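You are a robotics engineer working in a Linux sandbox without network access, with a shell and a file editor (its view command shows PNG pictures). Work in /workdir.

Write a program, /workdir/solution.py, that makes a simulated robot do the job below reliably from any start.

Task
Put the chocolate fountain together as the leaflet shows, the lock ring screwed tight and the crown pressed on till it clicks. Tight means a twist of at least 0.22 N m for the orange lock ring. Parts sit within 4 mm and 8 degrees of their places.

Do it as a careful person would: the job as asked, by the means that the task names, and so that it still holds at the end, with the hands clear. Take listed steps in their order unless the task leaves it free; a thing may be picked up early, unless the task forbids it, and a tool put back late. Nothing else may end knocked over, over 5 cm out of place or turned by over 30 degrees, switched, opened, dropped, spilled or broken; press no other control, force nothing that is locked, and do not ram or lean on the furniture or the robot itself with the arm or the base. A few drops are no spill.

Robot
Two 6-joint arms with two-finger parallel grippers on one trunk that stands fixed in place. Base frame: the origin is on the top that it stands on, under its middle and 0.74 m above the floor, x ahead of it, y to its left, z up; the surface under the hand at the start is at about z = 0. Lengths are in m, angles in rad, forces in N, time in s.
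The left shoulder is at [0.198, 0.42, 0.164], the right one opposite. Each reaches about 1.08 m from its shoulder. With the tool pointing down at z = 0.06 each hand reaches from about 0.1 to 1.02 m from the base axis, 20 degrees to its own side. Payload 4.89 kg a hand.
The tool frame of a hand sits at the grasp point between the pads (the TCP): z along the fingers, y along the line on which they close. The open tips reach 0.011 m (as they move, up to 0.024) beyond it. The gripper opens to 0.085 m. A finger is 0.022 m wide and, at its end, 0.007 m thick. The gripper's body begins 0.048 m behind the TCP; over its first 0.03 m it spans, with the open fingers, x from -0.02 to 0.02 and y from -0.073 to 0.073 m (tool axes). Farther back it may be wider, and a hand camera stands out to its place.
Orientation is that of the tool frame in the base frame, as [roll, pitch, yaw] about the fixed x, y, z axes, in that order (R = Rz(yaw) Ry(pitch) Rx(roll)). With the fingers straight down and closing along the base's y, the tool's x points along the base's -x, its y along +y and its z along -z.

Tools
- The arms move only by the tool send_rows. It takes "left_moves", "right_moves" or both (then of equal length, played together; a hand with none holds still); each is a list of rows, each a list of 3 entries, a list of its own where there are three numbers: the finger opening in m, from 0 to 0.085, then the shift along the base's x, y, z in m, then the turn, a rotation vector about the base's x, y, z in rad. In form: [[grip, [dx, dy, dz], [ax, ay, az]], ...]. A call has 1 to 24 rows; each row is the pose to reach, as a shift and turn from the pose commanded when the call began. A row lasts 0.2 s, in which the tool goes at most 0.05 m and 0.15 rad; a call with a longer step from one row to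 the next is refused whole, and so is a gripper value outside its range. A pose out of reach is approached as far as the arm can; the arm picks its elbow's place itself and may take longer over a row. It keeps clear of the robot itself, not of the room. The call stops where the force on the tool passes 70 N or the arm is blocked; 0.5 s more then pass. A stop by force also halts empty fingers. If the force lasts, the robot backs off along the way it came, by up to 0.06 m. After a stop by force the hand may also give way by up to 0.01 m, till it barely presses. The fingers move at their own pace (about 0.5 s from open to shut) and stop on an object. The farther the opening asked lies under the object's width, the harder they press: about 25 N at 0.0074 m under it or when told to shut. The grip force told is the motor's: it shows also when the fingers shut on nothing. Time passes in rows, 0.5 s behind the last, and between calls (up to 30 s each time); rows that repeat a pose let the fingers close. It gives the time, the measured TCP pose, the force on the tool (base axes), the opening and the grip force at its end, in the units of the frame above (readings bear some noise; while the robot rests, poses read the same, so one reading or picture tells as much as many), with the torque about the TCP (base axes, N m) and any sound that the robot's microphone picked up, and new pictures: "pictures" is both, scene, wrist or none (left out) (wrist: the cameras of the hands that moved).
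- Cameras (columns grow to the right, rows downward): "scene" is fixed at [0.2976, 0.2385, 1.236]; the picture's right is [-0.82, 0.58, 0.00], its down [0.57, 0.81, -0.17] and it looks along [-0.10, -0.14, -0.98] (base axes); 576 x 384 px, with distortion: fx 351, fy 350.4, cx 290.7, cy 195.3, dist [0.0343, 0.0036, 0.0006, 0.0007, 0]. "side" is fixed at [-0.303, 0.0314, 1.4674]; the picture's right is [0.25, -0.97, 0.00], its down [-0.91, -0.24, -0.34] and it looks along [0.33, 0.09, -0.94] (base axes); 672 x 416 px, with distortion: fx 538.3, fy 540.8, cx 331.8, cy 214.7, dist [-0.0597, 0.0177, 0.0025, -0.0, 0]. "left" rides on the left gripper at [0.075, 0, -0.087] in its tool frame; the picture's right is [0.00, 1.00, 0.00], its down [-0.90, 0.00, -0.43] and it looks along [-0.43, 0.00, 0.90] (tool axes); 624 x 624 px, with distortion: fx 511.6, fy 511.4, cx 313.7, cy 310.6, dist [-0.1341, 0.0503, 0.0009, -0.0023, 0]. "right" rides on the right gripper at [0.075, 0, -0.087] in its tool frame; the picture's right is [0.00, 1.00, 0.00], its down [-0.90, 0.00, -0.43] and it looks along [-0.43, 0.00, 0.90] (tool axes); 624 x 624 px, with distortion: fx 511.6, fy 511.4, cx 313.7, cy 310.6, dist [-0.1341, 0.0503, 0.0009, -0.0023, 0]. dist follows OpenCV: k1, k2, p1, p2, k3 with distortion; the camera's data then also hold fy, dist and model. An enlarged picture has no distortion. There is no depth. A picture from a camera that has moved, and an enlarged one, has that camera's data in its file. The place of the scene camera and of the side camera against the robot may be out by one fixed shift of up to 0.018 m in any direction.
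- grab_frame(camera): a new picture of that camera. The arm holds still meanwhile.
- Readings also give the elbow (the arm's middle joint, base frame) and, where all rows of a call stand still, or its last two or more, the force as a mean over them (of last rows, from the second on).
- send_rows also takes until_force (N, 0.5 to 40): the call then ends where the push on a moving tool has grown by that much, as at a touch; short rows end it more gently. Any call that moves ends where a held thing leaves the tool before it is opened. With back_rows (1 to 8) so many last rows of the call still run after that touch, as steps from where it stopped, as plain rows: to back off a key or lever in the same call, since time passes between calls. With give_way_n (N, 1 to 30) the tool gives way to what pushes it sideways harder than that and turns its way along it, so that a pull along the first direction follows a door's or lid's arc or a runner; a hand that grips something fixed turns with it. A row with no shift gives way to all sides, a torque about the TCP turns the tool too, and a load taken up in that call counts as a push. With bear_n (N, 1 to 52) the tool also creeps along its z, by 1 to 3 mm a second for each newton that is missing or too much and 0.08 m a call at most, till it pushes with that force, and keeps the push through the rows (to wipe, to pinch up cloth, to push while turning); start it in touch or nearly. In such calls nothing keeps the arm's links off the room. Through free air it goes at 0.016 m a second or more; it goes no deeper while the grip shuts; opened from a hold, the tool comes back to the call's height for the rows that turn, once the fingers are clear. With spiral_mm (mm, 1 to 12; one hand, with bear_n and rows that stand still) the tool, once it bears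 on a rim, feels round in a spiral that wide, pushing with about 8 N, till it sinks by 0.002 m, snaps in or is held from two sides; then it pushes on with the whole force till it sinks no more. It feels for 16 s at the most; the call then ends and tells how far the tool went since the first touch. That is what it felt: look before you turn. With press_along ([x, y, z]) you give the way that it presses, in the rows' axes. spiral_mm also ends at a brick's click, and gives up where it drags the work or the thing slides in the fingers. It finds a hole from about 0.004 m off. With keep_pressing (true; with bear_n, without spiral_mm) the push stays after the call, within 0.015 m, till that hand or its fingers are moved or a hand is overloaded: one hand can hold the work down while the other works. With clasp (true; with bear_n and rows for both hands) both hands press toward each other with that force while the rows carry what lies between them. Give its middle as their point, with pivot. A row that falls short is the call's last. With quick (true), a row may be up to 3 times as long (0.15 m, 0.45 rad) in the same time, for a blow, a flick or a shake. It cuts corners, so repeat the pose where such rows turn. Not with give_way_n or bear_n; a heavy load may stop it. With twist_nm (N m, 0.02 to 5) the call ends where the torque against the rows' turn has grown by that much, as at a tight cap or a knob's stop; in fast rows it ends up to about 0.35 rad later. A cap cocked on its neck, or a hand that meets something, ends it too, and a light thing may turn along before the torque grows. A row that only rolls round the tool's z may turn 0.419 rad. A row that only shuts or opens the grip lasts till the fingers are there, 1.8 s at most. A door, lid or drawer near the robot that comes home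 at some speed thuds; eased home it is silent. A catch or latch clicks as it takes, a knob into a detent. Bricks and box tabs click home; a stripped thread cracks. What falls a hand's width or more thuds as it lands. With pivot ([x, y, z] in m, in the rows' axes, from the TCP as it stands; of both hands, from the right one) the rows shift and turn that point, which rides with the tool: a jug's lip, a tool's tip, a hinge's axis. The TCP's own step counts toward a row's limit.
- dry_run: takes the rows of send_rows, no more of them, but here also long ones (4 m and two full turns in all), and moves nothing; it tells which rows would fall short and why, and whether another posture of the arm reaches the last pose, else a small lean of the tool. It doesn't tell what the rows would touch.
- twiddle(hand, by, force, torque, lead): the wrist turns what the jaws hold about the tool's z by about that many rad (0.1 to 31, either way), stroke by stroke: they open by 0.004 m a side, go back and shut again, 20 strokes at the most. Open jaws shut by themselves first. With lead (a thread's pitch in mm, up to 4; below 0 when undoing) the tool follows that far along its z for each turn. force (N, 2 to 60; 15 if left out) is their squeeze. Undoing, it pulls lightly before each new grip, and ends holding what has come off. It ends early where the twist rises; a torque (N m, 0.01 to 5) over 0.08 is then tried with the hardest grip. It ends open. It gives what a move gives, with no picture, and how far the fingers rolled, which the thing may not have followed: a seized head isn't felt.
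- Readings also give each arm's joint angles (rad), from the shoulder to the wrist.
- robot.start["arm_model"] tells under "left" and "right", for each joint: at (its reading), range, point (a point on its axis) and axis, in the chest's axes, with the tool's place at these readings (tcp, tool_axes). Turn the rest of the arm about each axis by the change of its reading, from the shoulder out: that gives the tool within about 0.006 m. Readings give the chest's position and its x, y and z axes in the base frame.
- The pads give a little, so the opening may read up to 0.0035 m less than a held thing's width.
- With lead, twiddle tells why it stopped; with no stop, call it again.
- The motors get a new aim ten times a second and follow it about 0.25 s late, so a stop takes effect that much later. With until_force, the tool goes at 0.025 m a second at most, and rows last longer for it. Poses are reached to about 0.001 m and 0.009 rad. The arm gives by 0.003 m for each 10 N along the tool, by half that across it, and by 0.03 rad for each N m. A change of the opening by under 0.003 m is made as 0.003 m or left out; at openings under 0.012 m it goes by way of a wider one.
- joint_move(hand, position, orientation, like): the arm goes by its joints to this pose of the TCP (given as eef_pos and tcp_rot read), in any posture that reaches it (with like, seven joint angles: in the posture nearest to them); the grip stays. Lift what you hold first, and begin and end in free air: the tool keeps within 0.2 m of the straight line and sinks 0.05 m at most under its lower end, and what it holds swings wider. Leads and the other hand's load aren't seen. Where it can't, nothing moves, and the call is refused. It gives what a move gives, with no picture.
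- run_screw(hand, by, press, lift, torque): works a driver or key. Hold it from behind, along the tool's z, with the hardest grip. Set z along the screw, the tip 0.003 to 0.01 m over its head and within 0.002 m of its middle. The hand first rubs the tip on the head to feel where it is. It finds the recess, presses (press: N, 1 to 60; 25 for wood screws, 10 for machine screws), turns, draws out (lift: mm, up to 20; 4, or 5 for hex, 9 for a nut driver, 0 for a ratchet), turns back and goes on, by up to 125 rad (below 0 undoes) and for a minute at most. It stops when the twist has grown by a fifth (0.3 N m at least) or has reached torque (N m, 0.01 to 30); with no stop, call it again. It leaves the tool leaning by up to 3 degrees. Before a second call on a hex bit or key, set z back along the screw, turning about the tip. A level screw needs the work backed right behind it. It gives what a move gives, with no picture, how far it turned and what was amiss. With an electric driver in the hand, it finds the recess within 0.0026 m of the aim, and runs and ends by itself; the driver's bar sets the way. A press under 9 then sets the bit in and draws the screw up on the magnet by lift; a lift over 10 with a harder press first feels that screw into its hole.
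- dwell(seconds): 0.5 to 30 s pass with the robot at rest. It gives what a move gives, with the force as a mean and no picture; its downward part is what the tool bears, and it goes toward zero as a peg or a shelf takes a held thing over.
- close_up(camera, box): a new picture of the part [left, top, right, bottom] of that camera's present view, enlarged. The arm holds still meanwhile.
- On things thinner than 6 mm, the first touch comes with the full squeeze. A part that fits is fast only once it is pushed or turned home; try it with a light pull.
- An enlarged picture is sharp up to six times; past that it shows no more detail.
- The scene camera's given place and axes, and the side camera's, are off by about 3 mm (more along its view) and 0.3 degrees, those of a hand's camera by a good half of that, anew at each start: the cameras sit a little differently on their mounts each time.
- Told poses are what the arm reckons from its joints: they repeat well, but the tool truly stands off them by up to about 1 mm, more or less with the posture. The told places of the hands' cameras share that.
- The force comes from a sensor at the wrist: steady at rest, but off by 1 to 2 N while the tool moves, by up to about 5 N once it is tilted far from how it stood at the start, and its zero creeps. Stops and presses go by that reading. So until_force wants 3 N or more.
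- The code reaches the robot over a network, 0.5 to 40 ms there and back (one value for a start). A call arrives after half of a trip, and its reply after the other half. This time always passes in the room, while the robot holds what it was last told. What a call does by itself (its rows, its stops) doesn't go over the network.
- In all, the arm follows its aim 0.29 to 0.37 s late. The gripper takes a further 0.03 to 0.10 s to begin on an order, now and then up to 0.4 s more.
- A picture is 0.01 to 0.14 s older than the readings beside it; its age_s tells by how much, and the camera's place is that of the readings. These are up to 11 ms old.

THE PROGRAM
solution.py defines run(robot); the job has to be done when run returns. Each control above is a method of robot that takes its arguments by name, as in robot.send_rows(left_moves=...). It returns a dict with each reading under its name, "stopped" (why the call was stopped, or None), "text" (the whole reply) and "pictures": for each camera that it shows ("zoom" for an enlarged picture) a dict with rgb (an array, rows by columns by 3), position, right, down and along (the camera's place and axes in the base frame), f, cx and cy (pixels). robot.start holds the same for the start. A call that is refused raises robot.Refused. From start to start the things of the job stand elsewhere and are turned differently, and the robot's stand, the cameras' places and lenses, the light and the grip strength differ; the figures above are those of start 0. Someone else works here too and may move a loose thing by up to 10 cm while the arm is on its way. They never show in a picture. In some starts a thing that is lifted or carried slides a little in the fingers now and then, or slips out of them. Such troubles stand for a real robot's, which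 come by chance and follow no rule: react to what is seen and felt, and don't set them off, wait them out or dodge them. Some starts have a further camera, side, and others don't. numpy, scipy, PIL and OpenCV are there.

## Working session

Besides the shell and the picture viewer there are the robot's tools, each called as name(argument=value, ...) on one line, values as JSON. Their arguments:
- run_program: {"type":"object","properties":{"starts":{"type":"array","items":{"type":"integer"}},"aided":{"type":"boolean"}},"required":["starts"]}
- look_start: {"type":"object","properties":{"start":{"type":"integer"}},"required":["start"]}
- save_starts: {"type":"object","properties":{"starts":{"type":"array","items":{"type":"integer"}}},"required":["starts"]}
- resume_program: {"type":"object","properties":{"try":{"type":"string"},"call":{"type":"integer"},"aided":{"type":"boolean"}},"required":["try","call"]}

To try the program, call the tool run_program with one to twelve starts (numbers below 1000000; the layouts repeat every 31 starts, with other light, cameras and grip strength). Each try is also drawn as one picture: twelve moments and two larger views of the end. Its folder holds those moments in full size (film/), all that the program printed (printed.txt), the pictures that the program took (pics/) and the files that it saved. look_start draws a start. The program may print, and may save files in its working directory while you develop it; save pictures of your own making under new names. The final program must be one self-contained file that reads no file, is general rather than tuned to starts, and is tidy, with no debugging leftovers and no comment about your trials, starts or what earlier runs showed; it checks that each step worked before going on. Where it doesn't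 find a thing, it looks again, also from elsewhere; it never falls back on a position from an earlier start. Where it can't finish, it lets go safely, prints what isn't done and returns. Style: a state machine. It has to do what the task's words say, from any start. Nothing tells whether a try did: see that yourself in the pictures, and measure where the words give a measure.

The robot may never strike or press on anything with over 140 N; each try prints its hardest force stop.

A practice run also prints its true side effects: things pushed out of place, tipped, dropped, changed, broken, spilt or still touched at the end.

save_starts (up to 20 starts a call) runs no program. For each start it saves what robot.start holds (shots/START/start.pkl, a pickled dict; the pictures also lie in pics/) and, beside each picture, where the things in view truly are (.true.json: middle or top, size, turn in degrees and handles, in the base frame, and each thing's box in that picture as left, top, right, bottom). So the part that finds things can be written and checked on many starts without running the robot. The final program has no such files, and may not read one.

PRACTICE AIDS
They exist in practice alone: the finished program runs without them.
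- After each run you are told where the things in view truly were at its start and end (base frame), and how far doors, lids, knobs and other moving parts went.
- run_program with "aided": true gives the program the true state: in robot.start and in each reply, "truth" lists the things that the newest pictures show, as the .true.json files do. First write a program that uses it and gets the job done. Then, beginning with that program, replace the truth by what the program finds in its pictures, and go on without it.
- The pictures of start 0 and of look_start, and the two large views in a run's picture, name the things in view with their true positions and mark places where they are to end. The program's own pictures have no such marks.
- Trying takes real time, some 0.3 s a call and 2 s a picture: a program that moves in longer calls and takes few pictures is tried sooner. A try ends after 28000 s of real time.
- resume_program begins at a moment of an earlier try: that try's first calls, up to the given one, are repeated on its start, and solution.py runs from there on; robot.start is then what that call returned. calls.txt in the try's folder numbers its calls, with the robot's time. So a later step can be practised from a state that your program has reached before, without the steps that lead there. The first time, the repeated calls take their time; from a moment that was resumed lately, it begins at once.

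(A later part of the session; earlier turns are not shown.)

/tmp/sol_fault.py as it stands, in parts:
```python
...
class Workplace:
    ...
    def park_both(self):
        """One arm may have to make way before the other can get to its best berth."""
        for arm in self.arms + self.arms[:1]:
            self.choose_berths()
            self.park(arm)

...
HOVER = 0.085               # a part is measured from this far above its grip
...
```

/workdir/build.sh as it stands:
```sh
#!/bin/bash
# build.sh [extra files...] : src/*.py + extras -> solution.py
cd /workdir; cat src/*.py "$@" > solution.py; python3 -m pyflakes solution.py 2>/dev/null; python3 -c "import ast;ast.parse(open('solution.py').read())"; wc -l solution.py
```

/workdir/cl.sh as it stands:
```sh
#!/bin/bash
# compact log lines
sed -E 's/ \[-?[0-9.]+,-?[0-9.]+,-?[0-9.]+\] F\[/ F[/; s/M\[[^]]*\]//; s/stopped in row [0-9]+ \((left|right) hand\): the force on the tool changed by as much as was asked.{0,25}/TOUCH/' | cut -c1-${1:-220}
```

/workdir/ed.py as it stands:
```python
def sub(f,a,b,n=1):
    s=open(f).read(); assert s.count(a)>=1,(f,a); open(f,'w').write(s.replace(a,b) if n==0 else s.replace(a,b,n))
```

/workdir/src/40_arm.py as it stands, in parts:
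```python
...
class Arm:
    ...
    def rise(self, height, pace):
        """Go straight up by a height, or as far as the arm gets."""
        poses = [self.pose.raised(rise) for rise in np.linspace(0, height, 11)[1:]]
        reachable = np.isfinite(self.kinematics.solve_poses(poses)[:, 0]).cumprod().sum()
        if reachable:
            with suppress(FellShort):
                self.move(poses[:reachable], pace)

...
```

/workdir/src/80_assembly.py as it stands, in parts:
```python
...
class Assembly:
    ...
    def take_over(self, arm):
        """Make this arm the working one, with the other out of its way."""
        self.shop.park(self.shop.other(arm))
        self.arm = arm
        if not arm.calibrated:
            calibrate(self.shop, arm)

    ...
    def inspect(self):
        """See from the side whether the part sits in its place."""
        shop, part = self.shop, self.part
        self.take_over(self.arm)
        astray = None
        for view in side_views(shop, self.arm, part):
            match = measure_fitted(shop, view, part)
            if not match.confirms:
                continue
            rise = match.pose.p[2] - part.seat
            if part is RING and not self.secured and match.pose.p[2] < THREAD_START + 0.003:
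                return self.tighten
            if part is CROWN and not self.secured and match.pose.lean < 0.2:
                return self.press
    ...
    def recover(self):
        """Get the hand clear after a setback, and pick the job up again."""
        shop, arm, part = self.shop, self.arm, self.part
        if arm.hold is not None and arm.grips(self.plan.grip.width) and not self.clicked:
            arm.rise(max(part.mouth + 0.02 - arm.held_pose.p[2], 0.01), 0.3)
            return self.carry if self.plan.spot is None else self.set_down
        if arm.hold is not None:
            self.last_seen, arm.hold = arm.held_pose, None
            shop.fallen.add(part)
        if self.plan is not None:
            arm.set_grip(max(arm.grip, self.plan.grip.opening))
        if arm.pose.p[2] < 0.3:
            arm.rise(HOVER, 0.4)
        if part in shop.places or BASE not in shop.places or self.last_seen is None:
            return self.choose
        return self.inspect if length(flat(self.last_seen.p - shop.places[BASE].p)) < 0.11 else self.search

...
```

```bash
cd /workdir; python3 - <<'EOF'
from ed import sub
sub('src/80_assembly.py','''        self.take_over(self.arm)
        astray = None
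''','''        astray = None
''')
sub('src/80_assembly.py','''            arm.rise(HOVER, 0.4)
        if part in shop.places or''','''            arm.rise(HOVER, 0.4)
        if self.setbacks[part] % 3 == 0:
            shop.park_both()                # an arm may be in the way of what keeps failing
        if part in shop.places or''')
EOF
cat > /tmp/f.py <<'EOF'
def FAULTS(rng): return ['no click']
EOF
awk 'length>120' src/*.py; ./build.sh dev_log.py dev_fault.py /tmp/f.py; cat dev_log.py
```

```text
2453 solution.py


# ======== dev hooks
import time as _time, pickle as _pickle, traceback as _tb
np.set_printoptions(suppress=True)
_LOG = open('log.txt', 'w')
def _log(*a): print(*a, file=_LOG, flush=True)
_print = print
def print(*a, **k):
    _print(*a, **k)
    if not k: _log('PRINT', *a)
_NAMES={'fountain base':'base','fountain basin':'basin','orange lock ring':'lock ring','white auger':'auger','fountain column':'column','large tier':'large tier','medium tier':'medium tier','small tier':'small tier','purple crown':'crown'}
class Logged:
    def __init__(s, robot):
        s._r = robot; s.start = robot.start; s.Refused = robot.Refused; s.n = 0; s.truth = {}; s.t = 0
    def __getattr__(s, name):
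        f = getattr(s._r, name)
        def call(**kw):
            o = f(**kw); s.n += 1; s.t = o.get('time', s.t)
            h = kw.get('hand') or ('left' if 'left_moves' in kw else 'right')
            rows = kw.get(h + '_moves')
            odd = {k: v for k, v in o.items() if k not in ('text', 'pictures', 'truth', 'time', 'stopped') and not k.startswith(('left_', 'right_', 'chest', 'stopped')) and 'joints allow' not in k and 'hardest press' not in k}
            opts = {k: v for k, v in kw.items() if not k.endswith('_moves')}
            line = f"  {s.n} t={o.get('time')} {'' if rows else name} {h[0]}{len(rows) if rows else ''} {[round(rows[-1][0]*1000), [round(x*1000,1) for x in rows[-1][1]]] if rows else ''} {opts or ''}"
            if h + '_eef_pos' in o:
                line += f" -> {[round(x*1000,1) for x in o[h+'_eef_pos']]} {o[h+'_tcp_rot']} F{o[h+'_ft_force']} M{o[h+'_moment']} w{o[h+'_grip_width']} g{o[h+'_grip_force']}"
            _log(line.replace(', ', ','), str(o.get('stopped') or '')[:110], odd or '')
            if any('lean' in k or 'ram' in k for k in odd): _print('!!', s.n, odd)
            if any('reach' in k or 'short' in k or 'lean' in k for k in odd): _log('   !!', s.n, odd, o.get(h + '_joint angles'))
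            if o.get('truth') and o.get('pictures'): s.truth = {_NAMES.get(t['name'], t['name']): t for t in o['truth']}
            return o
        return call
_R = [None]; _FITS = []
def _wrap_state(name):
    f = getattr(Assembly, name)
    def g(self):
        c0 = _time.process_time()
        extra = ''
        if name == 'approach': extra = f"{self.plan.arm.name} tilt {np.degrees(np.arctan2(self.plan.grip.tool.axis[0], -self.plan.grip.tool.axis[2])):.0f} gap {self.plan.grip.gap} at {self.plan.tool.p.round(3)} spot {self.plan.spot}"
        _log(f'== {name} {self.part.name} t={_R[0].t} call={_R[0].n} cpu={c0:.0f}', extra)
        return f(self)
    g.__name__ = name
    setattr(Assembly, name, g)
for _n in 'survey choose approach reach grasp set_down carry align insert tighten press inspect recover finish give_up search loosen'.split():
    if hasattr(Assembly, _n): _wrap_state(_n)
def _logfit(who, self, solid, colour, m, ref):
    name = next((p.name for p in LEAFLET_ORDER if p.solid is solid), 'fountain')
    mid = m.pose.outward(solid.height / 2 * UP); t = _R[0].truth.get('base' if name == 'fountain' else name)
    err = '' if t is None else f"true_err {(((m.pose.p if name == 'fountain' else mid) - np.array(t['centre']) * [1, 1, name != 'fountain']) * 1000).round(1)} tilt {t['tilt']}"
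    _log(f"   fit#{len(_FITS)} {who} {name} e={m.edges:.2f} c={m.colour:.2f} d={m.doubt * 1000:.2f} p={(m.pose.p * 1000).round(1)} moved={((m.pose.p - ref.p) * 1000).round(1)} lean={np.degrees(m.pose.lean):.1f}", err)
    _FITS.append(dict(who=who, name=name, profiles=solid.profiles, colour=colour, pose=(m.pose.p, m.pose.R), first=(ref.p, ref.R), camera=(self.camera.p, self.camera.R),
        lens=dict(f=self.lens.focal[0], fy=self.lens.focal[1], cx=self.lens.centre[0], cy=self.lens.centre[1], dist=self.lens.distortion),
        jpg=cv2.imencode('.jpg', self.rgb, [cv2.IMWRITE_JPEG_QUALITY, 97])[1], clear=np.packbits(self.clear), truth=t, call=_R[0].n))
    return m
_lr = View.locate_resting
def _lr2(self, part, pose):
    import sys
    m = _lr(self, part, pose)
    if 'collect' in (sys._getframe(1).f_code.co_name, sys._getframe(2).f_code.co_name): return m
    return _logfit('locate_resting', self, part.solid, part.colour, m, pose)
View.locate_resting = _lr2
_mh = measure_hold
def measure_hold(arm): return _logfit('measure_hold', arm.view(arm.unshaded()), arm.hold.part.solid, arm.hold.part.colour, _mh(arm), arm.held_pose)
_mf = measure_fitted
def measure_fitted(shop, view, part):
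    ref = shop.places[BASE].raised(part.seat); return _logfit('measure_fitted', view, part.solid, part.colour, _mf(shop, view, part), ref)
_mfo = match_fountain
def match_fountain(shop, view, parts, shifts):
    ref = shop.places[BASE]; f = stacked(parts); return _logfit('match_fountain', view, f.solid, f.colour, _mfo(shop, view, parts, shifts), ref)
_run_search = Search.run
def _run_search2(self, *a, **k):
    try: _run_search(self, *a, **k)
    finally: _log('   places', {p.name: (q.p * 1000).round().astype(int).tolist() for p, q in self.shop.places.items()}, 'leaflet', self.shop.leaflet and (self.shop.leaflet.p.round(2), self.shop.leaflet.R[:2, 0].round(2)), 'bounds', self.shop.bounds.round(2).tolist())
Search.run = _run_search2
_cal = calibrate
def calibrate(shop, arm):
    m0 = arm.mount; _cal(shop, arm); d = m0.relate(arm.mount)
    _log('   calibrated', arm.name, (d.p * 1000).round(2), (rotvec_of(d.R) * 1000).round(1), (arm.mount.p * 1000).round(1), 'base', (shop.places[BASE].p * 1000).round(1))
_run = run
def run(robot):
    _R[0] = Logged(robot)
    try: _run(_R[0])
    except Exception: _log(_tb.format_exc()); raise
    finally:
        _log(f'== end t={_R[0].t} calls={_R[0].n} cpu={_time.process_time():.0f}'); _pickle.dump(_FITS, open('fits.pkl', 'wb'))
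```

run_program(starts=[29,401,10,0,26], aided=true)

```text
start 29: the program ran to its end; ended at 786 s after 261 calls; force stops 0; side effects: none; picture: runs/043_start29/film.png
truly, at the start (base frame, m): fountain base middle [0.074, 0.172, 0.046], turned 99.0 degrees; fountain basin middle [0.33, 0.457, 0.016], turned 70.0 degrees; white auger middle [0.41, -0.114, 0.082], turned -76.0 degrees; fountain column middle [0.344, 0.062, 0.071], turned 128.0 degrees; large tier middle [0.176, -0.054, 0.018], turned 50.0 degrees; medium tier middle [0.362, -0.259, 0.017], turned 176.0 degrees; small tier middle [0.185, -0.296, 0.015], turned -132.0 degrees; orange lock ring middle [0.149, 0.511, 0.007], turned -171.0 degrees; purple crown middle [0.453, 0.25, 0.012], turned 168.0 degrees; leaflet middle [0.647, 0.204, 0.133], turned -94.0 degrees; milk pan middle [0.63, -0.41, 0.049], turned -90.0 degrees; drying block middle [0.401, -0.079, 0.015], turned -76.0 degrees
truly, at the end (base frame, m): fountain base middle [0.074, 0.171, 0.046], turned 99.0 degrees; fountain basin middle [0.074, 0.171, 0.071], turned -49.0 degrees; white auger middle [0.074, 0.17, 0.134], turned -16.0 degrees; fountain column middle [0.074, 0.171, 0.143], turned 158.0 degrees; large tier middle [0.074, 0.171, 0.121], turned 50.0 degrees; medium tier middle [0.074, 0.171, 0.154], turned -154.0 degrees; small tier middle [0.074, 0.171, 0.184], turned 123.0 degrees; orange lock ring middle [0.074, 0.171, 0.084], turned 122.0 degrees; purple crown middle [0.074, 0.171, 0.216], turned -164.0 degrees
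['no click']
lock ring: it is not where it was
basin: the right arm finds no way
basin: fitted, -0.2 mm from its seat, leaning by 0.2 degrees
lock ring: screwed tight with 0.39 N m, -0.5 mm from its seat, leaning by 0.3 degrees
auger: fitted, +0.5 mm from its seat, leaning by 5.9 degrees
column: fitted, -0.2 mm from its seat, leaning by 0.1 degrees
large tier: fitted, +0.4 mm from its seat, leaning by 0.3 degrees
medium tier: fitted, +0.5 mm from its seat, leaning by 0.5 degrees
small tier: fitted, +0.6 mm from its seat, leaning by 0.6 degrees
INJECT no click call 242
crown: clicked home, +0.1 mm from its seat, leaning by 0.2 degrees
The fountain is put together.

start 401: the program ran to its end; ended at 799 s after 270 calls; force stops 0; side effects: none; picture: runs/043_start401/film.png
truly, at the start (base frame, m): fountain base middle [0.074, 0.172, 0.046], turned 99.0 degrees; fountain basin middle [0.33, 0.457, 0.016], turned 70.0 degrees; white auger middle [0.41, -0.114, 0.082], turned -76.0 degrees; fountain column middle [0.344, 0.062, 0.071], turned 128.0 degrees; large tier middle [0.176, -0.054, 0.018], turned 50.0 degrees; medium tier middle [0.362, -0.259, 0.017], turned 176.0 degrees; small tier middle [0.185, -0.296, 0.015], turned -132.0 degrees; orange lock ring middle [0.149, 0.511, 0.007], turned -171.0 degrees; purple crown middle [0.453, 0.25, 0.012], turned 168.0 degrees; leaflet middle [0.647, 0.204, 0.133], turned -94.0 degrees; drying block middle [0.401, -0.079, 0.015], turned -76.0 degrees; milk pan middle [0.63, -0.41, 0.049], turned -90.0 degrees
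truly, at the end (base frame, m): fountain base middle [0.074, 0.171, 0.046], turned 99.0 degrees; fountain basin middle [0.074, 0.171, 0.071], turned -54.0 degrees; white auger middle [0.074, 0.171, 0.134], turned -16.0 degrees; fountain column middle [0.074, 0.171, 0.143], turned 158.0 degrees; large tier middle [0.075, 0.171, 0.121], turned 47.0 degrees; medium tier middle [0.074, 0.171, 0.154], turned -160.0 degrees; small tier middle [0.074, 0.171, 0.184], turned 128.0 degrees; orange lock ring middle [0.074, 0.171, 0.084], turned 79.0 degrees; purple crown middle [0.074, 0.171, 0.216], turned -163.0 degrees
['no click']
basin: the right arm finds no way
basin: fitted, +0.2 mm from its seat, leaning by 0.1 degrees
lock ring: it stuck 6 mm above its seat
lock ring: screwed tight with 0.37 N m, +0.9 mm from its seat, leaning by 0.3 degrees
auger: fitted, -0.2 mm from its seat, leaning by 0.1 degrees
column: fitted, +0.7 mm from its seat, leaning by 0.2 degrees
large tier: fitted, +0.4 mm from its seat, leaning by 0.3 degrees
medium tier: the right arm was stopped: stopped in row 7 (right hand): the held thing left the tool; the commanded pose is now the measured one
medium tier: fitted, +0.8 mm from its seat, leaning by 0.7 degrees
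small tier: fitted, +0.8 mm from its seat, leaning by 1.0 degrees
INJECT no click call 251
crown: clicked home, +0.6 mm from its seat, leaning by 0.1 degrees
The fountain is put together.

start 10: the program ran to its end; ended at 635 s after 242 calls; force stops 0; side effects: none; picture: runs/043_start10/film.png
truly, at the start (base frame, m): fountain base middle [0.234, 0.23, 0.046], turned 83.0 degrees; fountain basin middle [0.403, 0.582, 0.016], turned -167.0 degrees; white auger middle [0.413, -0.029, 0.082], turned -114.0 degrees; fountain column middle [0.307, 0.387, 0.071], turned -100.0 degrees; large tier middle [0.282, 0.02, 0.018], turned 3.0 degrees; medium tier middle [0.411, -0.186, 0.017], turned -129.0 degrees; small tier middle [0.22, -0.211, 0.015], turned -159.0 degrees; orange lock ring middle [0.231, 0.608, 0.007], turned 116.0 degrees; purple crown middle [0.426, 0.266, 0.012], turned -32.0 degrees; drying block middle [0.427, 0.004, 0.015], turned -114.0 degrees; leaflet middle [0.629, 0.126, 0.133], turned -87.0 degrees; milk pan middle [0.68, -0.31, 0.049], turned -90.0 degrees
truly, at the end (base frame, m): fountain base middle [0.232, 0.231, 0.046], turned 78.0 degrees; fountain basin middle [0.232, 0.231, 0.071], turned 128.0 degrees; white auger middle [0.232, 0.231, 0.134], turned -81.0 degrees; fountain column middle [0.232, 0.231, 0.143], turned -145.0 degrees; large tier middle [0.232, 0.231, 0.121], turned 19.0 degrees; medium tier middle [0.232, 0.231, 0.154], turned -99.0 degrees; small tier middle [0.232, 0.232, 0.184], turned -115.0 degrees; orange lock ring middle [0.232, 0.231, 0.084], turned 12.0 degrees; purple crown middle [0.232, 0.231, 0.216], turned -17.0 degrees
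['no click']
lock ring: it is not where it was
basin: fitted, +0.6 mm from its seat, leaning by 0.1 degrees
lock ring: screwed tight with 0.56 N m, +0.3 mm from its seat, leaning by 0.2 degrees
auger: fitted, +2.0 mm from its seat, leaning by 0.7 degrees
column: fitted, +0.2 mm from its seat, leaning by 0.0 degrees
large tier: fitted, +0.6 mm from its seat, leaning by 0.3 degrees
medium tier: fitted, +1.3 mm from its seat, leaning by 0.2 degrees
small tier: fitted, +0.8 mm from its seat, leaning by 0.2 degrees
INJECT no click call 225
crown: clicked home, +0.3 mm from its seat, leaning by 0.1 degrees
The fountain is put together.

start 0: the program ran to its end; ended at 632 s after 218 calls; force stops 0; side effects: none; picture: runs/043_start0/film.png
truly, at the start (base frame, m): fountain base middle [0.235, 0.164, 0.046], turned -180.0 degrees; fountain basin middle [0.268, 0.378, 0.016], turned 175.0 degrees; white auger middle [0.413, 0.008, 0.082], turned -92.0 degrees; fountain column middle [0.028, -0.128, 0.071], turned -30.0 degrees; large tier middle [0.229, -0.026, 0.018], turned -128.0 degrees; medium tier middle [0.409, -0.196, 0.017], turned 70.0 degrees; small tier middle [0.137, -0.248, 0.015], turned 88.0 degrees; orange lock ring middle [0.087, 0.572, 0.007], turned 134.0 degrees; purple crown middle [0.339, 0.544, 0.012], turned -138.0 degrees; leaflet middle [0.636, 0.15, 0.133], turned -86.0 degrees; drying block middle [0.415, 0.044, 0.015], turned -92.0 degrees
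truly, at the end (base frame, m): fountain base middle [0.235, 0.164, 0.046], turned 180.0 degrees; fountain basin middle [0.235, 0.164, 0.071], turned 129.0 degrees; white auger middle [0.235, 0.164, 0.134], turned -93.0 degrees; fountain column middle [0.235, 0.163, 0.143], turned 32.0 degrees; large tier middle [0.235, 0.163, 0.121], turned -114.0 degrees; medium tier middle [0.235, 0.163, 0.155], turned 85.0 degrees; small tier middle [0.235, 0.163, 0.184], turned -2.0 degrees; orange lock ring middle [0.235, 0.164, 0.084], turned -5.0 degrees; purple crown middle [0.235, 0.163, 0.216], turned 148.0 degrees; milk pan middle [0.63, -0.41, 0.049], turned -90.0 degrees
['no click']
basin: the left arm was stopped: stopped in row 7 (left hand): the held thing left the tool; the commanded pose is now the measured one
basin: fitted, +0.4 mm from its seat, leaning by 0.1 degrees
lock ring: screwed tight with 0.35 N m, -0.1 mm from its seat, leaning by 0.6 degrees
auger: fitted, -0.4 mm from its seat, leaning by 0.1 degrees
column: fitted, +1.3 mm from its seat, leaning by 0.1 degrees
large tier: fitted, +0.9 mm from its seat, leaning by 0.6 degrees
medium tier: fitted, +0.7 mm from its seat, leaning by 0.3 degrees
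small tier: fitted, +0.9 mm from its seat, leaning by 0.4 degrees
INJECT no click call 204
crown: clicked home, +0.5 mm from its seat, leaning by 0.2 degrees
The fountain is put together.

start 26: the program ran to its end; ended at 690 s after 252 calls; force stops 0; side effects: none; picture: runs/043_start26/film.png
truly, at the start (base frame, m): fountain base middle [0.232, 0.149, 0.046], turned -97.0 degrees; fountain basin middle [0.313, 0.461, 0.016], turned 92.0 degrees; white auger middle [0.351, -0.087, 0.082], turned -94.0 degrees; fountain column middle [0.391, 0.257, 0.071], turned -60.0 degrees; large tier middle [0.173, -0.024, 0.018], turned 179.0 degrees; medium tier middle [0.389, -0.234, 0.017], turned -32.0 degrees; small tier middle [0.219, -0.228, 0.015], turned 175.0 degrees; orange lock ring middle [0.11, 0.294, 0.007], turned -132.0 degrees; purple crown middle [0.481, 0.019, 0.012], turned 166.0 degrees; leaflet middle [0.652, 0.153, 0.133], turned -86.0 degrees; milk pan middle [0.63, -0.36, 0.049], turned -90.0 degrees; drying block middle [0.353, -0.051, 0.015], turned -94.0 degrees
truly, at the end (base frame, m): fountain base middle [0.232, 0.149, 0.046], turned -98.0 degrees; fountain basin middle [0.232, 0.149, 0.071], turned 2.0 degrees; white auger middle [0.231, 0.15, 0.134], turned -78.0 degrees; fountain column middle [0.231, 0.149, 0.143], turned -87.0 degrees; large tier middle [0.231, 0.149, 0.121], turned -169.0 degrees; medium tier middle [0.232, 0.149, 0.154], turned -16.0 degrees; small tier middle [0.232, 0.149, 0.184], turned 177.0 degrees; orange lock ring middle [0.232, 0.149, 0.084], turned -136.0 degrees; purple crown middle [0.231, 0.149, 0.216], turned -60.0 degrees
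['no click']
basin: the fingers met something on their way down
basin: it is not where it was
basin: fitted, +0.1 mm from its seat, leaning by 0.1 degrees
lock ring: screwed tight with 0.39 N m, -0.5 mm from its seat, leaning by 0.7 degrees
auger: fitted, +0.7 mm from its seat, leaning by 0.7 degrees
column: fitted, -0.1 mm from its seat, leaning by 0.2 degrees
large tier: fitted, +0.3 mm from its seat, leaning by 0.8 degrees
medium tier: fitted, +0.5 mm from its seat, leaning by 0.4 degrees
small tier: the right arm was stopped: stopped in row 7 (right hand): the held thing left the tool; the commanded pose is now the measured one
small tier: fitted, +0.9 mm from its seat, leaning by 0.4 degrees
crown: the right arm was stopped: stopped in row 11 (right hand): the held thing left the tool; the commanded pose is now the measured one
crown: it is not on the fountain
INJECT no click call 235
crown: clicked home, +1.0 mm from its seat, leaning by 0.5 degrees
The fountain is put together.
```

```bash
cd /workdir; for d in runs/043_start29 runs/043_start10; do echo $d; awk '/== insert crown/{f=1} f' $d/log.txt | grep -v "fit#" | ./cl.sh 170 | head -32; done; awk '/== carry lock ring/{f=1} /== tighten/{f=0} f' runs/043_start401/log.txt | ./cl.sh 200
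```

```text
runs/043_start29
== insert crown t=732.7 call=239 cpu=164 
  240 t=735.0  r6 [0,[-25.9,14.8,-12.3]]  -> [78.3,168.5,249.8] F[0.8,1.0,0.4]  w0.0405 g40.6  
  241 t=736.8  r6 [0,[-0.3,-0.3,-13.2]] {'until_force': 5} -> [78.1,168.3,235.7] F[1.0,0.9,0.4]  w0.0405 g40.3  
  242 t=738.6  r6 [0,[-0.1,-0.1,-4.1]] {'until_force': 3} -> [78.0,168.3,233.1] F[0.5,1.3,1.9]  w0.0405 g40.7  
  243 t=739.9  r2 [65,[0.0,0.0,0.0]]  -> [78.1,168.0,231.9] F[0.4,1.3,0.9]  w0.066 g0.0  
  244 t=741.7  r6 [65,[0.0,0.0,60.0]]  -> [77.8,168.0,292.5] F[1.0,0.7,0.0]  w0.066 g0.0  
== inspect crown t=741.7 call=244 cpu=164 
  245 t=744.6  r11 [65,[-78.1,21.9,74.8]]  -> [-0.1,189.9,366.7] F[1.8,0.8,-0.4]  w0.066 g0.1  
  246 t=745.5  r1 [65,[0.0,0.0,0.0]] {'pictures': 'wrist'} -> [-1.0,189.7,366.7] F[1.7,1.0,-0.5]  w0.066 g0.1  
== press crown t=745.5 call=246 cpu=165 
  247 t=751.3  r17 [32,[75.1,-18.9,-55.4]]  -> [75.0,170.8,311.2] F[1.1,1.1,0.9]  w0.0321 g0.0  
  248 t=752.1  r1 [32,[0.0,0.0,0.0]] {'pictures': 'wrist'} -> [74.9,170.8,311.3] F[1.1,1.2,0.7]  w0.0321 g0.0  
  249 t=754.3  r6 [32,[-0.6,0.2,-45.0]]  -> [74.1,171.1,266.5] F[1.2,1.4,0.8]  w0.0321 g0.1  
  250 t=758.0  r15 [32,[0.2,-0.1,-19.2]] {'until_force': 35} -> [74.7,171.7,251.4] F[1.1,-0.6,9.2]  w0.0321 g0.7  {'heard': 'snap'}
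  251 t=759.8  r6 [32,[-0.4,-0.7,59.9]]  -> [73.9,170.4,306.9] F[1.3,1.0,-0.4]  w0.0321 g0.1  
== inspect crown t=759.8 call=251 cpu=166 
  252 t=762.3  r9 [32,[0.8,-76.6,60.4]]  -> [74.8,93.7,367.1] F[-0.1,0.3,1.5]  w0.0321 g0.1  
  253 t=763.1  r1 [32,[0.0,0.0,0.0]] {'pictures': 'wrist'} -> [75.0,93.8,367.2] F[0.1,0.1,1.3]  w0.0321 g0.1  
  254 t=767.0  r13 [32,[-18.1,51.0,92.0]]  -> [57.2,144.8,459.8] F[0.5,0.5,0.2]  w0.0321 g0.1  
  255 t=770.2  r13 [32,[-57.5,45.8,-92.5]]  -> [-1.1,190.2,366.8] F[1.4,0.3,0.1]  w0.0321 g0.1  
  256 t=771.0  r1 [32,[0.0,0.0,0.0]] {'pictures': 'wrist'} -> [-1.2,190.2,367.0] F[1.3,0.4,0.1]  w0.0321 g0.1  
PRINT crown: clicked home, +0.1 mm from its seat, leaning by 0.2 degrees
== choose crown t=771.0 call=256 cpu=168 
== finish crown t=771.0 call=256 cpu=168 
  257 t=773.2  r4 [32,[0.7,0.1,-60.4]]  -> [0.0,190.8,306.7] F[1.6,0.7,-0.2]  w0.0321 g0.1  
  258 t=774.0  r1 [32,[0.0,0.0,0.0]] {'pictures': 'wrist'} -> [0.0,190.8,306.8] F[1.4,0.8,0.0]  w0.0321 g0.2  
  259 t=778.0  l13 [72,[240.6,-93.5,-192.0]]  -> [433.9,657.6,408.7] F[-0.4,0.2,0.7]  w0.072 g0.0  
  260 t=783.0  r13 [32,[175.7,-260.6,279.1]]  -> [175.7,-70.2,585.8] F[2.1,0.9,-0.4]  w0.0321 g0.1  
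  261 t=786.2  r13 [32,[241.2,-337.1,14.9]]  -> [416.8,-407.0,601.0] F[0.5,1.3,0.8]  w0.0321 g0.0  
PRINT The fountain is put together.
== end t=786.2 calls=261 cpu=170
runs/043_start10
== insert crown t=594.2 call=222 cpu=95 
  223 t=596.5  r6 [0,[-21.4,-20.9,-12.2]]  -> [235.2,233.7,250.0] F[0.7,-0.4,-0.1]  w0.0417 g45.0  
  224 t=598.4  r6 [0,[-0.1,0.1,-12.9]] {'until_force': 5} -> [235.6,233.9,237.4] F[0.9,0.4,-0.1]  w0.0417 g44.8  
  225 t=600.5  r7 [0,[-0.5,-0.1,-5.3]] {'until_force': 3} -> [235.0,234.1,233.5] F[1.5,0.1,1.6]  w0.0417 g43.9 TOUCHl 
  226 t=601.8  r2 [65,[0.0,0.0,0.0]]  -> [234.9,234.1,233.4] F[1.3,-0.3,0.0]  w0.066 g0.1  
  227 t=603.6  r6 [65,[0.0,0.0,60.0]]  -> [234.7,233.8,293.6] F[0.7,0.8,-0.4]  w0.066 g0.0  
== inspect crown t=603.6 call=227 cpu=95 
  228 t=605.5  r6 [65,[-35.7,-36.9,105.1]]  -> [199.0,196.9,398.5] F[0.7,1.7,1.1]  w0.066 g0.1  
  229 t=606.3  r1 [65,[0.0,0.0,0.0]] {'pictures': 'wrist'} -> [199.0,196.8,398.4] F[0.8,1.9,1.1]  w0.066 g0.0  
== press crown t=606.3 call=229 cpu=95 
  230 t=608.7  l5 [64,[-56.1,-110.5,0.2]]  -> [344.9,204.8,600.6] F[0.1,0.9,-0.9]  w0.0636 g0.1  
  231 t=610.5  r6 [32,[33.2,34.3,-87.1]]  -> [232.5,231.5,311.1] F[0.9,0.5,1.1]  w0.0321 g0.1  
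  232 t=611.4  r1 [32,[0.0,0.0,0.0]] {'pictures': 'wrist'} -> [232.6,231.5,311.3] F[0.6,0.7,1.1]  w0.0321 g0.1  
  233 t=613.5  r6 [32,[-0.8,-0.6,-45.0]]  -> [231.4,230.7,266.0] F[0.5,0.7,0.2]  w0.0321 g0.1  
  234 t=617.0  r14 [32,[0.4,0.2,-18.7]] {'until_force': 35} -> [231.5,230.8,251.7] F[0.0,-0.5,9.2]  w0.0321 g0.6  {'heard': 'snap'}
  235 t=618.8  r6 [32,[0.3,0.1,59.6]]  -> [232.2,230.8,307.5] F[0.4,0.7,-0.1]  w0.0321 g0.0  
== inspect crown t=618.8 call=235 cpu=96 
  236 t=622.0  r12 [32,[0.2,-76.0,59.9]]  -> [232.7,154.6,367.4] F[0.5,2.6,1.1]  w0.0321 g0.0  
  237 t=622.9  r1 [32,[0.0,0.0,0.0]] {'pictures': 'wrist'} -> [232.5,154.7,367.2] F[0.2,2.6,1.1]  w0.0321 g0.0  
PRINT crown: clicked home, +0.3 mm from its seat, leaning by 0.1 degrees
== choose crown t=622.9 call=237 cpu=97 
== finish crown t=622.9 call=237 cpu=97 
  238 t=625.0  r4 [32,[0.4,0.1,-60.4]]  -> [232.3,154.9,306.6] F[0.3,1.9,1.7]  w0.0321 g0.0  
  239 t=625.9  r1 [32,[0.0,0.0,0.0]] {'pictures': 'wrist'} -> [232.3,154.9,306.8] F[-0.1,2.0,1.8]  w0.0321 g0.1  
  240 t=627.9  l5 [64,[56.5,110.6,0.1]]  -> [401.3,315.7,600.5] F[1.4,-0.6,-1.5]  w0.0636 g0.0  
  241 t=631.5  r14 [32,[267.0,-252.1,94.0]]  -> [499.8,-97.3,400.6] F[0.3,1.7,0.9]  w0.0321 g0.0  
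  242 t=634.9  r14 [32,[-16.6,-455.4,8.1]]  -> [483.3,-553.2,408.9] F[0.6,0.8,0.0]  w0.0321 g0.0  
PRINT The fountain is put together.
== end t=634.9 calls=242 cpu=97
== carry lock ring t=324.8 call=98 cpu=113 
  99 t=328.6  r15 [0,[-354.3,88.2,57.2]]  -> [96.2,134.0,167.7] F[-0.9,-0.1,-0.6]  w0.0529 g30.1  
== align lock ring t=328.6 call=99 cpu=113 
  100 t=329.4  r1 [0,[0.0,0.0,0.0]] {'pictures': 'wrist'} -> [96.2,133.9,167.7] F[-0.8,-0.1,-0.6]  w0.0529 g30.0  
   fit#24 measure_hold lock ring e=0.81 c=1.00 d=0.17 p=[ 94.  137.3 142.4] moved=[-0.3  0.4  0.1] lean=0.5 true_err [0.  0.4 0.4] tilt 1
   fit#25 match_fountain fountain e=0.89 c=0.85 d=0.13 p=[ 74.4 171.9   0.3] moved=[-0.3 -0.2  0.3] lean=0.0 true_err [ 0.4 -0.1  0.3] tilt 0
== insert lock ring t=329.4 call=100 cpu=113 
  101 t=332.0  r9 [0,[-19.7,34.4,-42.5]]  -> [76.7,168.3,124.4] F[-0.9,-0.4,-0.4]  w0.0529 g29.6  
  102 t=333.6  r5 [0,[-0.2,-0.0,-11.2]] {'until_force': 5} -> [76.8,168.8,114.7] F[-1.1,-0.2,2.1]  w0.0529 g29.2  
  103 t=335.2  r9 [0,[-0.3,-0.5,-7.6]] {'until_force': 4} -> [76.2,169.1,114.1] F[-2.2,1.0,0.1]  w0.0529 g29.2 TOUCHl 
PRINT lock ring: it stuck 6 mm above its seat
== recover lock ring t=335.2 call=103 cpu=113 
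  104 t=336.6  r4 [0,[0.0,0.0,23.2]]  -> [77.4,168.7,136.5] F[-1.5,-0.7,-1.2]  w0.0529 g29.5  
== carry lock ring t=336.6 call=104 cpu=113 
  105 t=338.2  r4 [0,[24.1,-43.7,30.8]]  -> [101.2,124.9,168.3] F[-1.1,0.3,-0.6]  w0.0529 g29.6  
== align lock ring t=338.2 call=105 cpu=113 
  106 t=339.0  r1 [0,[0.0,0.0,0.0]] {'pictures': 'wrist'} -> [101.1,124.9,168.0] F[-1.0,0.2,-0.6]  w0.0529 g29.6  
   fit#26 measure_hold lock ring e=0.81 c=1.00 d=0.22 p=[100.5 125.8 144.8] moved=[ 1.5 -2.7  2.1] lean=0.5 true_err [-0.5 -0.2 -0.2] tilt 1
   fit#27 match_fountain fountain e=0.86 c=0.89 d=0.12 p=[ 74.5 172.    0.2] moved=[0.1 0.1 0.2] lean=0.0 true_err [ 0.5 -0.   0.2] tilt 0
== insert lock ring t=339.0 call=106 cpu=113 
  107 t=341.9  r10 [0,[-26.1,46.3,-44.8]]  -> [75.1,171.4,122.5] F[-1.4,-0.3,-0.4]  w0.0529 g29.3  
  108 t=343.5  r5 [0,[-0.1,-0.2,-11.3]] {'until_force': 5} -> [75.0,171.2,111.3] F[-1.0,-0.3,0.0]  w0.0529 g29.4  
  109 t=345.6  r8 [0,[0.0,0.0,-6.3]] {'until_force': 4} -> [74.9,171.1,106.2] F[-1.2,-0.7,0.7]  w0.0529 g30.0 TOUCHl 
  110 t=346.8  r2 [78,[0.0,0.0,0.0]]  -> [74.9,171.1,106.2] F[-1.1,-0.7,0.4]  w0.078 g0.0  
  111 t=348.6  r6 [78,[0.0,0.0,60.0]]  -> [74.8,170.6,166.2] F[-1.7,-0.1,-0.7]  w0.078 g0.1  
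== inspect lock ring t=348.6 call=111 cpu=113 
  112 t=351.9  r13 [78,[-46.9,14.3,102.1]]  -> [28.2,185.6,268.0] F[1.1,-0.1,0.0]  w0.078 g0.0  
  113 t=352.8  r1 [78,[0.0,0.0,0.0]] {'pictures': 'wrist'} -> [28.2,185.5,268.0] F[0.9,-0.2,-0.3]  w0.078 g0.1  
   fit#28 match_fountain fountain e=0.70 c=0.87 d=0.22 p=[ 74.7 172.3   0.2] moved=[0.2 0.4 0.2] lean=0.0 true_err [0.7 0.3 0.2] tilt 0
   fit#29 measure_fitted lock ring e=0.83 c=0.76 d=0.64 p=[ 74.9 172.1  82.4] moved=[0.4 0.2 5.4] lean=0.1 true_err [ 0.9  0.1 -0.6] tilt 0
```

```bash
cd /workdir; cat src/00_head.py; sed -n 1,119p src/10_parts.py; sed -n 1,60p src/15_vision.py
```

```text
"""Puts the chocolate fountain together as its leaflet shows.

The hand cameras find the parts and measure them by fitting their outlines. A model of both arms and of the
room chooses grips and paths. Force, sound and a further look check each step. The job itself is the state
machine `Assembly` at the end of this file. Lengths are in m and angles in rad, unless marked as mm.
"""
from collections import Counter
from contextlib import suppress
from copy import copy
from dataclasses import dataclass, field, replace
from functools import cached_property
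from itertools import islice, zip_longest

import cv2
import numpy as np
from scipy.spatial.transform import Rotation, Slerp

MM = 0.001
UP = np.array([0.0, 0.0, 1.0])


# ---------------------------------------------------------------------------------------------------- geometry

def length(v):
    return np.linalg.norm(v, axis=-1)


def unit(v):
    return v / np.maximum(length(v), 1e-12)[..., None]


def dot(a, b):
    return np.sum(a * b, axis=-1)


def flat(v):
    """A point or a direction without its height."""
    return np.array([v[0], v[1], 0.0])


def turn(rotvec):
    return Rotation.from_rotvec(rotvec).as_matrix()


def rotvec_of(matrix):
    return Rotation.from_matrix(matrix).as_rotvec()


def circle(count):
    """Unit vectors spread evenly round the z axis."""
    angle = 2 * np.pi * (np.arange(count) + 0.5) / count
    return np.stack([np.cos(angle), np.sin(angle), 0 * angle], axis=1)


def square(reach, pitch):
    """A level grid of points round the origin."""
    steps = np.arange(pitch / 2 - reach, reach, pitch)
    return np.array([(x, y, 0.0) for x in steps for y in steps])


def segment_distance(points, starts, ends):
    """Distances (..., points, segments) from points (..., points, 3) to segments (..., segments, 3)."""
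    run = (ends - starts)[..., None, :, :]
    offset = points[..., :, None, :] - starts[..., None, :, :]
    share = np.clip(dot(offset, run) / (dot(run, run) + 1e-12), 0, 1)
    return length(offset - share[..., None] * run)


@dataclass(frozen=True, eq=False)
class Pose:
    """A place p with axes R (as columns)."""
    p: np.ndarray
    R: np.ndarray = field(default_factory=lambda: np.eye(3))

    @staticmethod
    def along(p, axis):
        """The pose at p whose z lies along the axis."""
        hinge = np.cross(UP, axis)
        angle = np.arctan2(length(hinge), axis[2])
        return Pose(np.array(p, float), turn(angle * (unit(hinge) if length(hinge) > 1e-9 else np.eye(3)[0])))

    @property
    def axis(self):
        return self.R[:, 2]

    @property
    def lean(self):
        return float(np.arccos(np.clip(self.R[2, 2], -1, 1)))

    @property
    def stands(self):
        return self.lean < 0.7

    @property
    def lies(self):
        return 0.7 <= self.lean < 2.6

    def angle_to(self, other):
        return length(rotvec_of(other.R @ self.R.T))

    def outward(self, local):
        return self.p + np.asarray(local) @ self.R.T

    def inward(self, points):
        return (np.asarray(points) - self.p) @ self.R

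    def carry(self, local):
        """Where a pose given in this one's axes is."""
        return Pose(self.outward(local.p), self.R @ local.R)

    def relate(self, other):
        """Another pose in this one's axes."""
        return Pose(self.inward(other.p), self.R.T @ other.R)

    @property
    def inverse(self):
        return Pose(-self.p @ self.R, self.R.T)

    def shifted(self, shift):
        return Pose(self.p + shift, self.R)

    def raised(self, height):
        return self.shifted(height * UP)


ORIGIN = Pose(np.zeros(3))


def tool_axes(yaw, tilt=0.0):
    """Fingers down, the camera trailing behind the heading. A negative tilt brings it over the fingertips."""
    return turn(yaw * UP) @ turn([0.0, -tilt, 0.0]) @ np.diag([-1.0, 1.0, -1.0])


# --------------------------------------------------------------------------------------------------- the parts

class Solid:
    """A solid of revolution round z. Each profile is a closed, anticlockwise row of (radius, height) in m."""

    GRAIN = 0.2 * MM
    CREASE = np.cos(np.radians(24))
    MIDDLE = 0.45

    def __init__(self, profiles, ripple=0.0):
        """The ripple tells how far the real shape strays from a round one."""
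        self.profiles, self.ripple = profiles, ripple
        self.corners = np.vstack(profiles)
        self.runs = np.vstack([np.roll(profile, -1, axis=0) - profile for profile in profiles])
        self.normals = unit(self.runs[:, ::-1] * [1, -1])
        runs_before = np.vstack([profile - np.roll(profile, 1, axis=0) for profile in profiles])
        self.normals_before = unit(runs_before[:, ::-1] * [1, -1])
        self.radius, self.height = self.corners.max(axis=0)
        self.raster = np.zeros((int(self.height / self.GRAIN) + 4, int(self.radius / self.GRAIN) + 4), np.uint8)
        for profile in profiles:
            cv2.fillPoly(self.raster, [np.round(profile / self.GRAIN + [0, 1]).astype(np.int32)], 1)

    @property
    def slender(self):
        return self.height > 2 * self.radius

    def widest(self, low, high):
        """Its greatest radius between two heights."""
        rows = self.raster[max(int(low / self.GRAIN), 0):int(high / self.GRAIN) + 2]
        return np.flatnonzero(rows.any(axis=0)).max() * self.GRAIN

    @cached_property
    def steps(self):
        """Radii and heights of a few cylinders, standing on its foot, that cover it."""
        levels = np.array([0, 0.25, 0.45, 0.6, 1]) * self.height
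        return list({self.widest(low, self.height): high for low, high in zip(levels, levels[1:])}.items())

    def middle(self, pose):
        """Where its centre of mass is, roughly."""
        return pose.outward(self.MIDDLE * self.height * UP)

    def _middle_height(self, dip):
        return ((self.corners - [0, self.MIDDLE * self.height]) @ [np.cos(dip), np.sin(dip)]).max()

    @cached_property
    def dip(self):
        """How steeply its axis runs down toward its top when it lies on its side."""
        return min(np.radians(np.arange(-15, 15, 0.1)), key=self._middle_height)

    def tipped(self, heading, dip):
        """Its pose on the table with its middle over the origin, and its axis dipping toward the heading."""
        axis = np.cos(dip) * heading - np.sin(dip) * UP
        return Pose.along(self._middle_height(dip) * UP - self.MIDDLE * self.height * axis, axis)

    def lying(self, heading):
        return self.tipped(heading, self.dip)

    @property
    def upside_down(self):
        return Pose(self.height * UP, turn([0, np.pi, 0]))

    def blocks(self, eye, points):
        """Does the solid lie between the eye and each of the points? All are in the solid's own axes."""
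        middle = self.height / 2 * UP
        ball = np.hypot(self.radius, self.height / 2)
        rays = unit(eye - points)
        nearest = dot(middle - points, rays)
        first = np.maximum(nearest - ball, 0.0)
        steps = np.minimum(first[:, None] + np.arange(0, 2 * ball, 0.8 * MM), length(eye - points)[:, None])
        x, y, z = (points[:, [i]] + steps * rays[:, [i]] for i in range(3))
        rows = np.clip(z / self.GRAIN + 1.5, 0, self.raster.shape[0] - 1).astype(int)
        columns = np.minimum(np.hypot(x, y) / self.GRAIN + 0.5, self.raster.shape[1] - 1).astype(int)
        return self.raster[rows, columns].any(axis=1)

    def _round_samples(self, eye, spots, count):
        """Points round the circles through (radius, height) spots: the spots' indices and the outward ways."""
        counts = (count * np.sqrt(spots[:, 0] / 0.02)).astype(int) // 2 * 2
        facing = turn(np.arctan2(eye[1], eye[0]) * UP)
        return np.repeat(np.arange(len(spots)), counts), np.vstack([circle(n) for n in counts]) @ facing.T

    @staticmethod
    def _in_space(pairs, outward):
        return pairs[:, :1] * outward + pairs[:, 1:] * UP

    def outline(self, eye, count):
        """Points and tangents of the edges that show from the eye, about count of them round a 20 mm circle."""
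        index, outward = self._round_samples(eye, self.corners, count)
        points = self._in_space(self.corners[index], outward)
        after, before = (self._in_space(normals[index], outward) for normals in (self.normals, self.normals_before))
        lit = [dot(normal, eye - points) > 0 for normal in (after, before)]
        shows = (lit[0] != lit[1]) | (lit[0] & (dot(after, before) < self.CREASE))
        creases = points[shows], np.cross(UP, outward[shows]), unit(after + before)[shows]

        counts = np.round(length(self.runs) * count / 0.126).astype(int) * (np.abs(self.normals[:, 0]) > 0.3)
        index = np.repeat(np.arange(len(counts)), counts)
        share = np.concatenate([(np.arange(n) + 0.5) / max(n, 1) for n in counts])
        spots = self.corners[index] + share[:, None] * self.runs[index]
        slope = self.normals[index, 1] / self.normals[index, 0]
        cosine = (spots[:, 0] - slope * (eye[2] - spots[:, 1])) / (length(eye[:2]) + 1e-9)
        grazed = np.tile(np.flatnonzero(np.abs(cosine) < 0.97), 2)
        angle = np.arctan2(eye[1], eye[0]) + np.arccos(cosine[grazed]) * np.repeat([1, -1], len(grazed) // 2)
        outward = np.stack([np.cos(angle), np.sin(angle), 0 * angle], axis=1)
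        limbs = [self._in_space(pairs, outward)
                 for pairs in (spots[grazed], unit(self.runs)[index[grazed]], self.normals[index[grazed]])]

        points, tangents, normals = (np.vstack(both) for both in zip(creases, limbs))
        free = ~self.blocks(eye, points + 0.5 * MM * normals)
        return points[free], tangents[free]

    def surface(self, eye):
        """Points on the faces that show from the eye."""
        counts = np.round(length(self.runs) / (5 * MM) + 0.15).astype(int)
        face = np.repeat(np.arange(len(counts)), counts)
        share = np.concatenate([(np.arange(n) + 0.5) / max(n, 1) for n in counts])
        spots = self.corners[face] + share[:, None] * self.runs[face]
        index, outward = self._round_samples(eye, spots, 14)
        points, normals = (self._in_space(pairs[index], outward) for pairs in (spots, self.normals[face]))


# ------------------------------------------------------------------------------------------------------ seeing

FOUND = 0.85                # the least merit of a match that is taken for real from close by


class Lens:
    """How a camera maps directions to pixels."""

    def __init__(self, picture):
        self.focal = np.array([picture["f"], picture.get("fy", picture["f"])])
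        self.centre = np.array([picture["cx"], picture["cy"]])
        self.distortion = np.array(picture.get("dist", np.zeros(5)), float)
        self.shape = picture["rgb"].shape[:2]

    def project(self, points):
        """The pixels (column, row) of points in the camera's axes."""
        x, y = np.moveaxis(np.clip(points[..., :2] / np.maximum(points[..., 2:], 1e-6), -1.3, 1.3), -1, 0)
        k1, k2, p1, p2, k3 = self.distortion
        r2 = x * x + y * y
        stretch = 1 + r2 * (k1 + r2 * (k2 + r2 * k3))
        bent = [x * stretch + 2 * p1 * x * y + p2 * (r2 + 2 * x * x),
                y * stretch + 2 * p2 * x * y + p1 * (r2 + 2 * y * y)]
        return np.stack(bent, axis=-1) * self.focal + self.centre

    def rays(self, pixels):
        """Directions, in the camera's axes, that these pixels look along."""
        rays = np.ones((len(pixels), 3))
        rays[:, :2] = 0
        for _ in range(8):
            rays[:, :2] += (pixels - self.project(rays)) / self.focal
        return unit(rays)


def nearest(pixels, shape):
    """The rows and columns of the nearest pixels; beyond the picture's border, those at the border."""
    return tuple(np.clip(pixels[..., 1 - i] + 0.5, 0, shape[i] - 1).astype(int) for i in (0, 1))


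def pick(image, pixels):
    return image[nearest(pixels, image.shape)]


def colour_masks(rgb):
    """Which pixels have which colour. The green table serves as the reference for the camera's tint."""
    light = np.log(cv2.GaussianBlur(rgb.astype(np.float32), (0, 0), 1.2) + 6)
    red, blue = light[..., 0] - light[..., 1], light[..., 2] - light[..., 1]
    table = (red < -0.11) & (blue < 0.02) & (blue > red - 0.02)
    level = light[..., 1] - (np.median(light[table][:, 1]) if table.sum() > 500 else 4.5)
    orange = (red > 0.55) & (blue < -0.3)
    purple = (blue > 0.3) & (red > -0.1)
    plain = ~(table | orange | purple)
    return {"table": table & (level > -1.0), "orange": orange, "purple": purple, "dark": plain & (level < -0.1),
            "steel": plain & (level > -0.45), "white": plain & (level > -0.1) & (red < 0.3) & (blue > -0.36),
            "any": np.ones_like(plain)}


@dataclass
class Match:
```

```bash
cd /workdir; ./build.sh; cp solution.py snap/final_044.py; grep -n "open(\|pickle\|truth\|print(" solution.py; awk 'length>120' solution.py; python3 -m pyflakes solution.py
```

```text
2313 solution.py
1949:        print(f"{self.part.name}: {setback}")
2238:                print(f"{part.name}: {self.secured or 'fitted'}, {rise / MM:+.1f} mm from its seat, "
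2289:        print("The fountain is put together." if whole else "All parts are on, but the last look does not confirm it.")
2296:        print("Not done: " + (", ".join(left) or "the last look at the fountain"))
python3.13: No module named pyflakes
```

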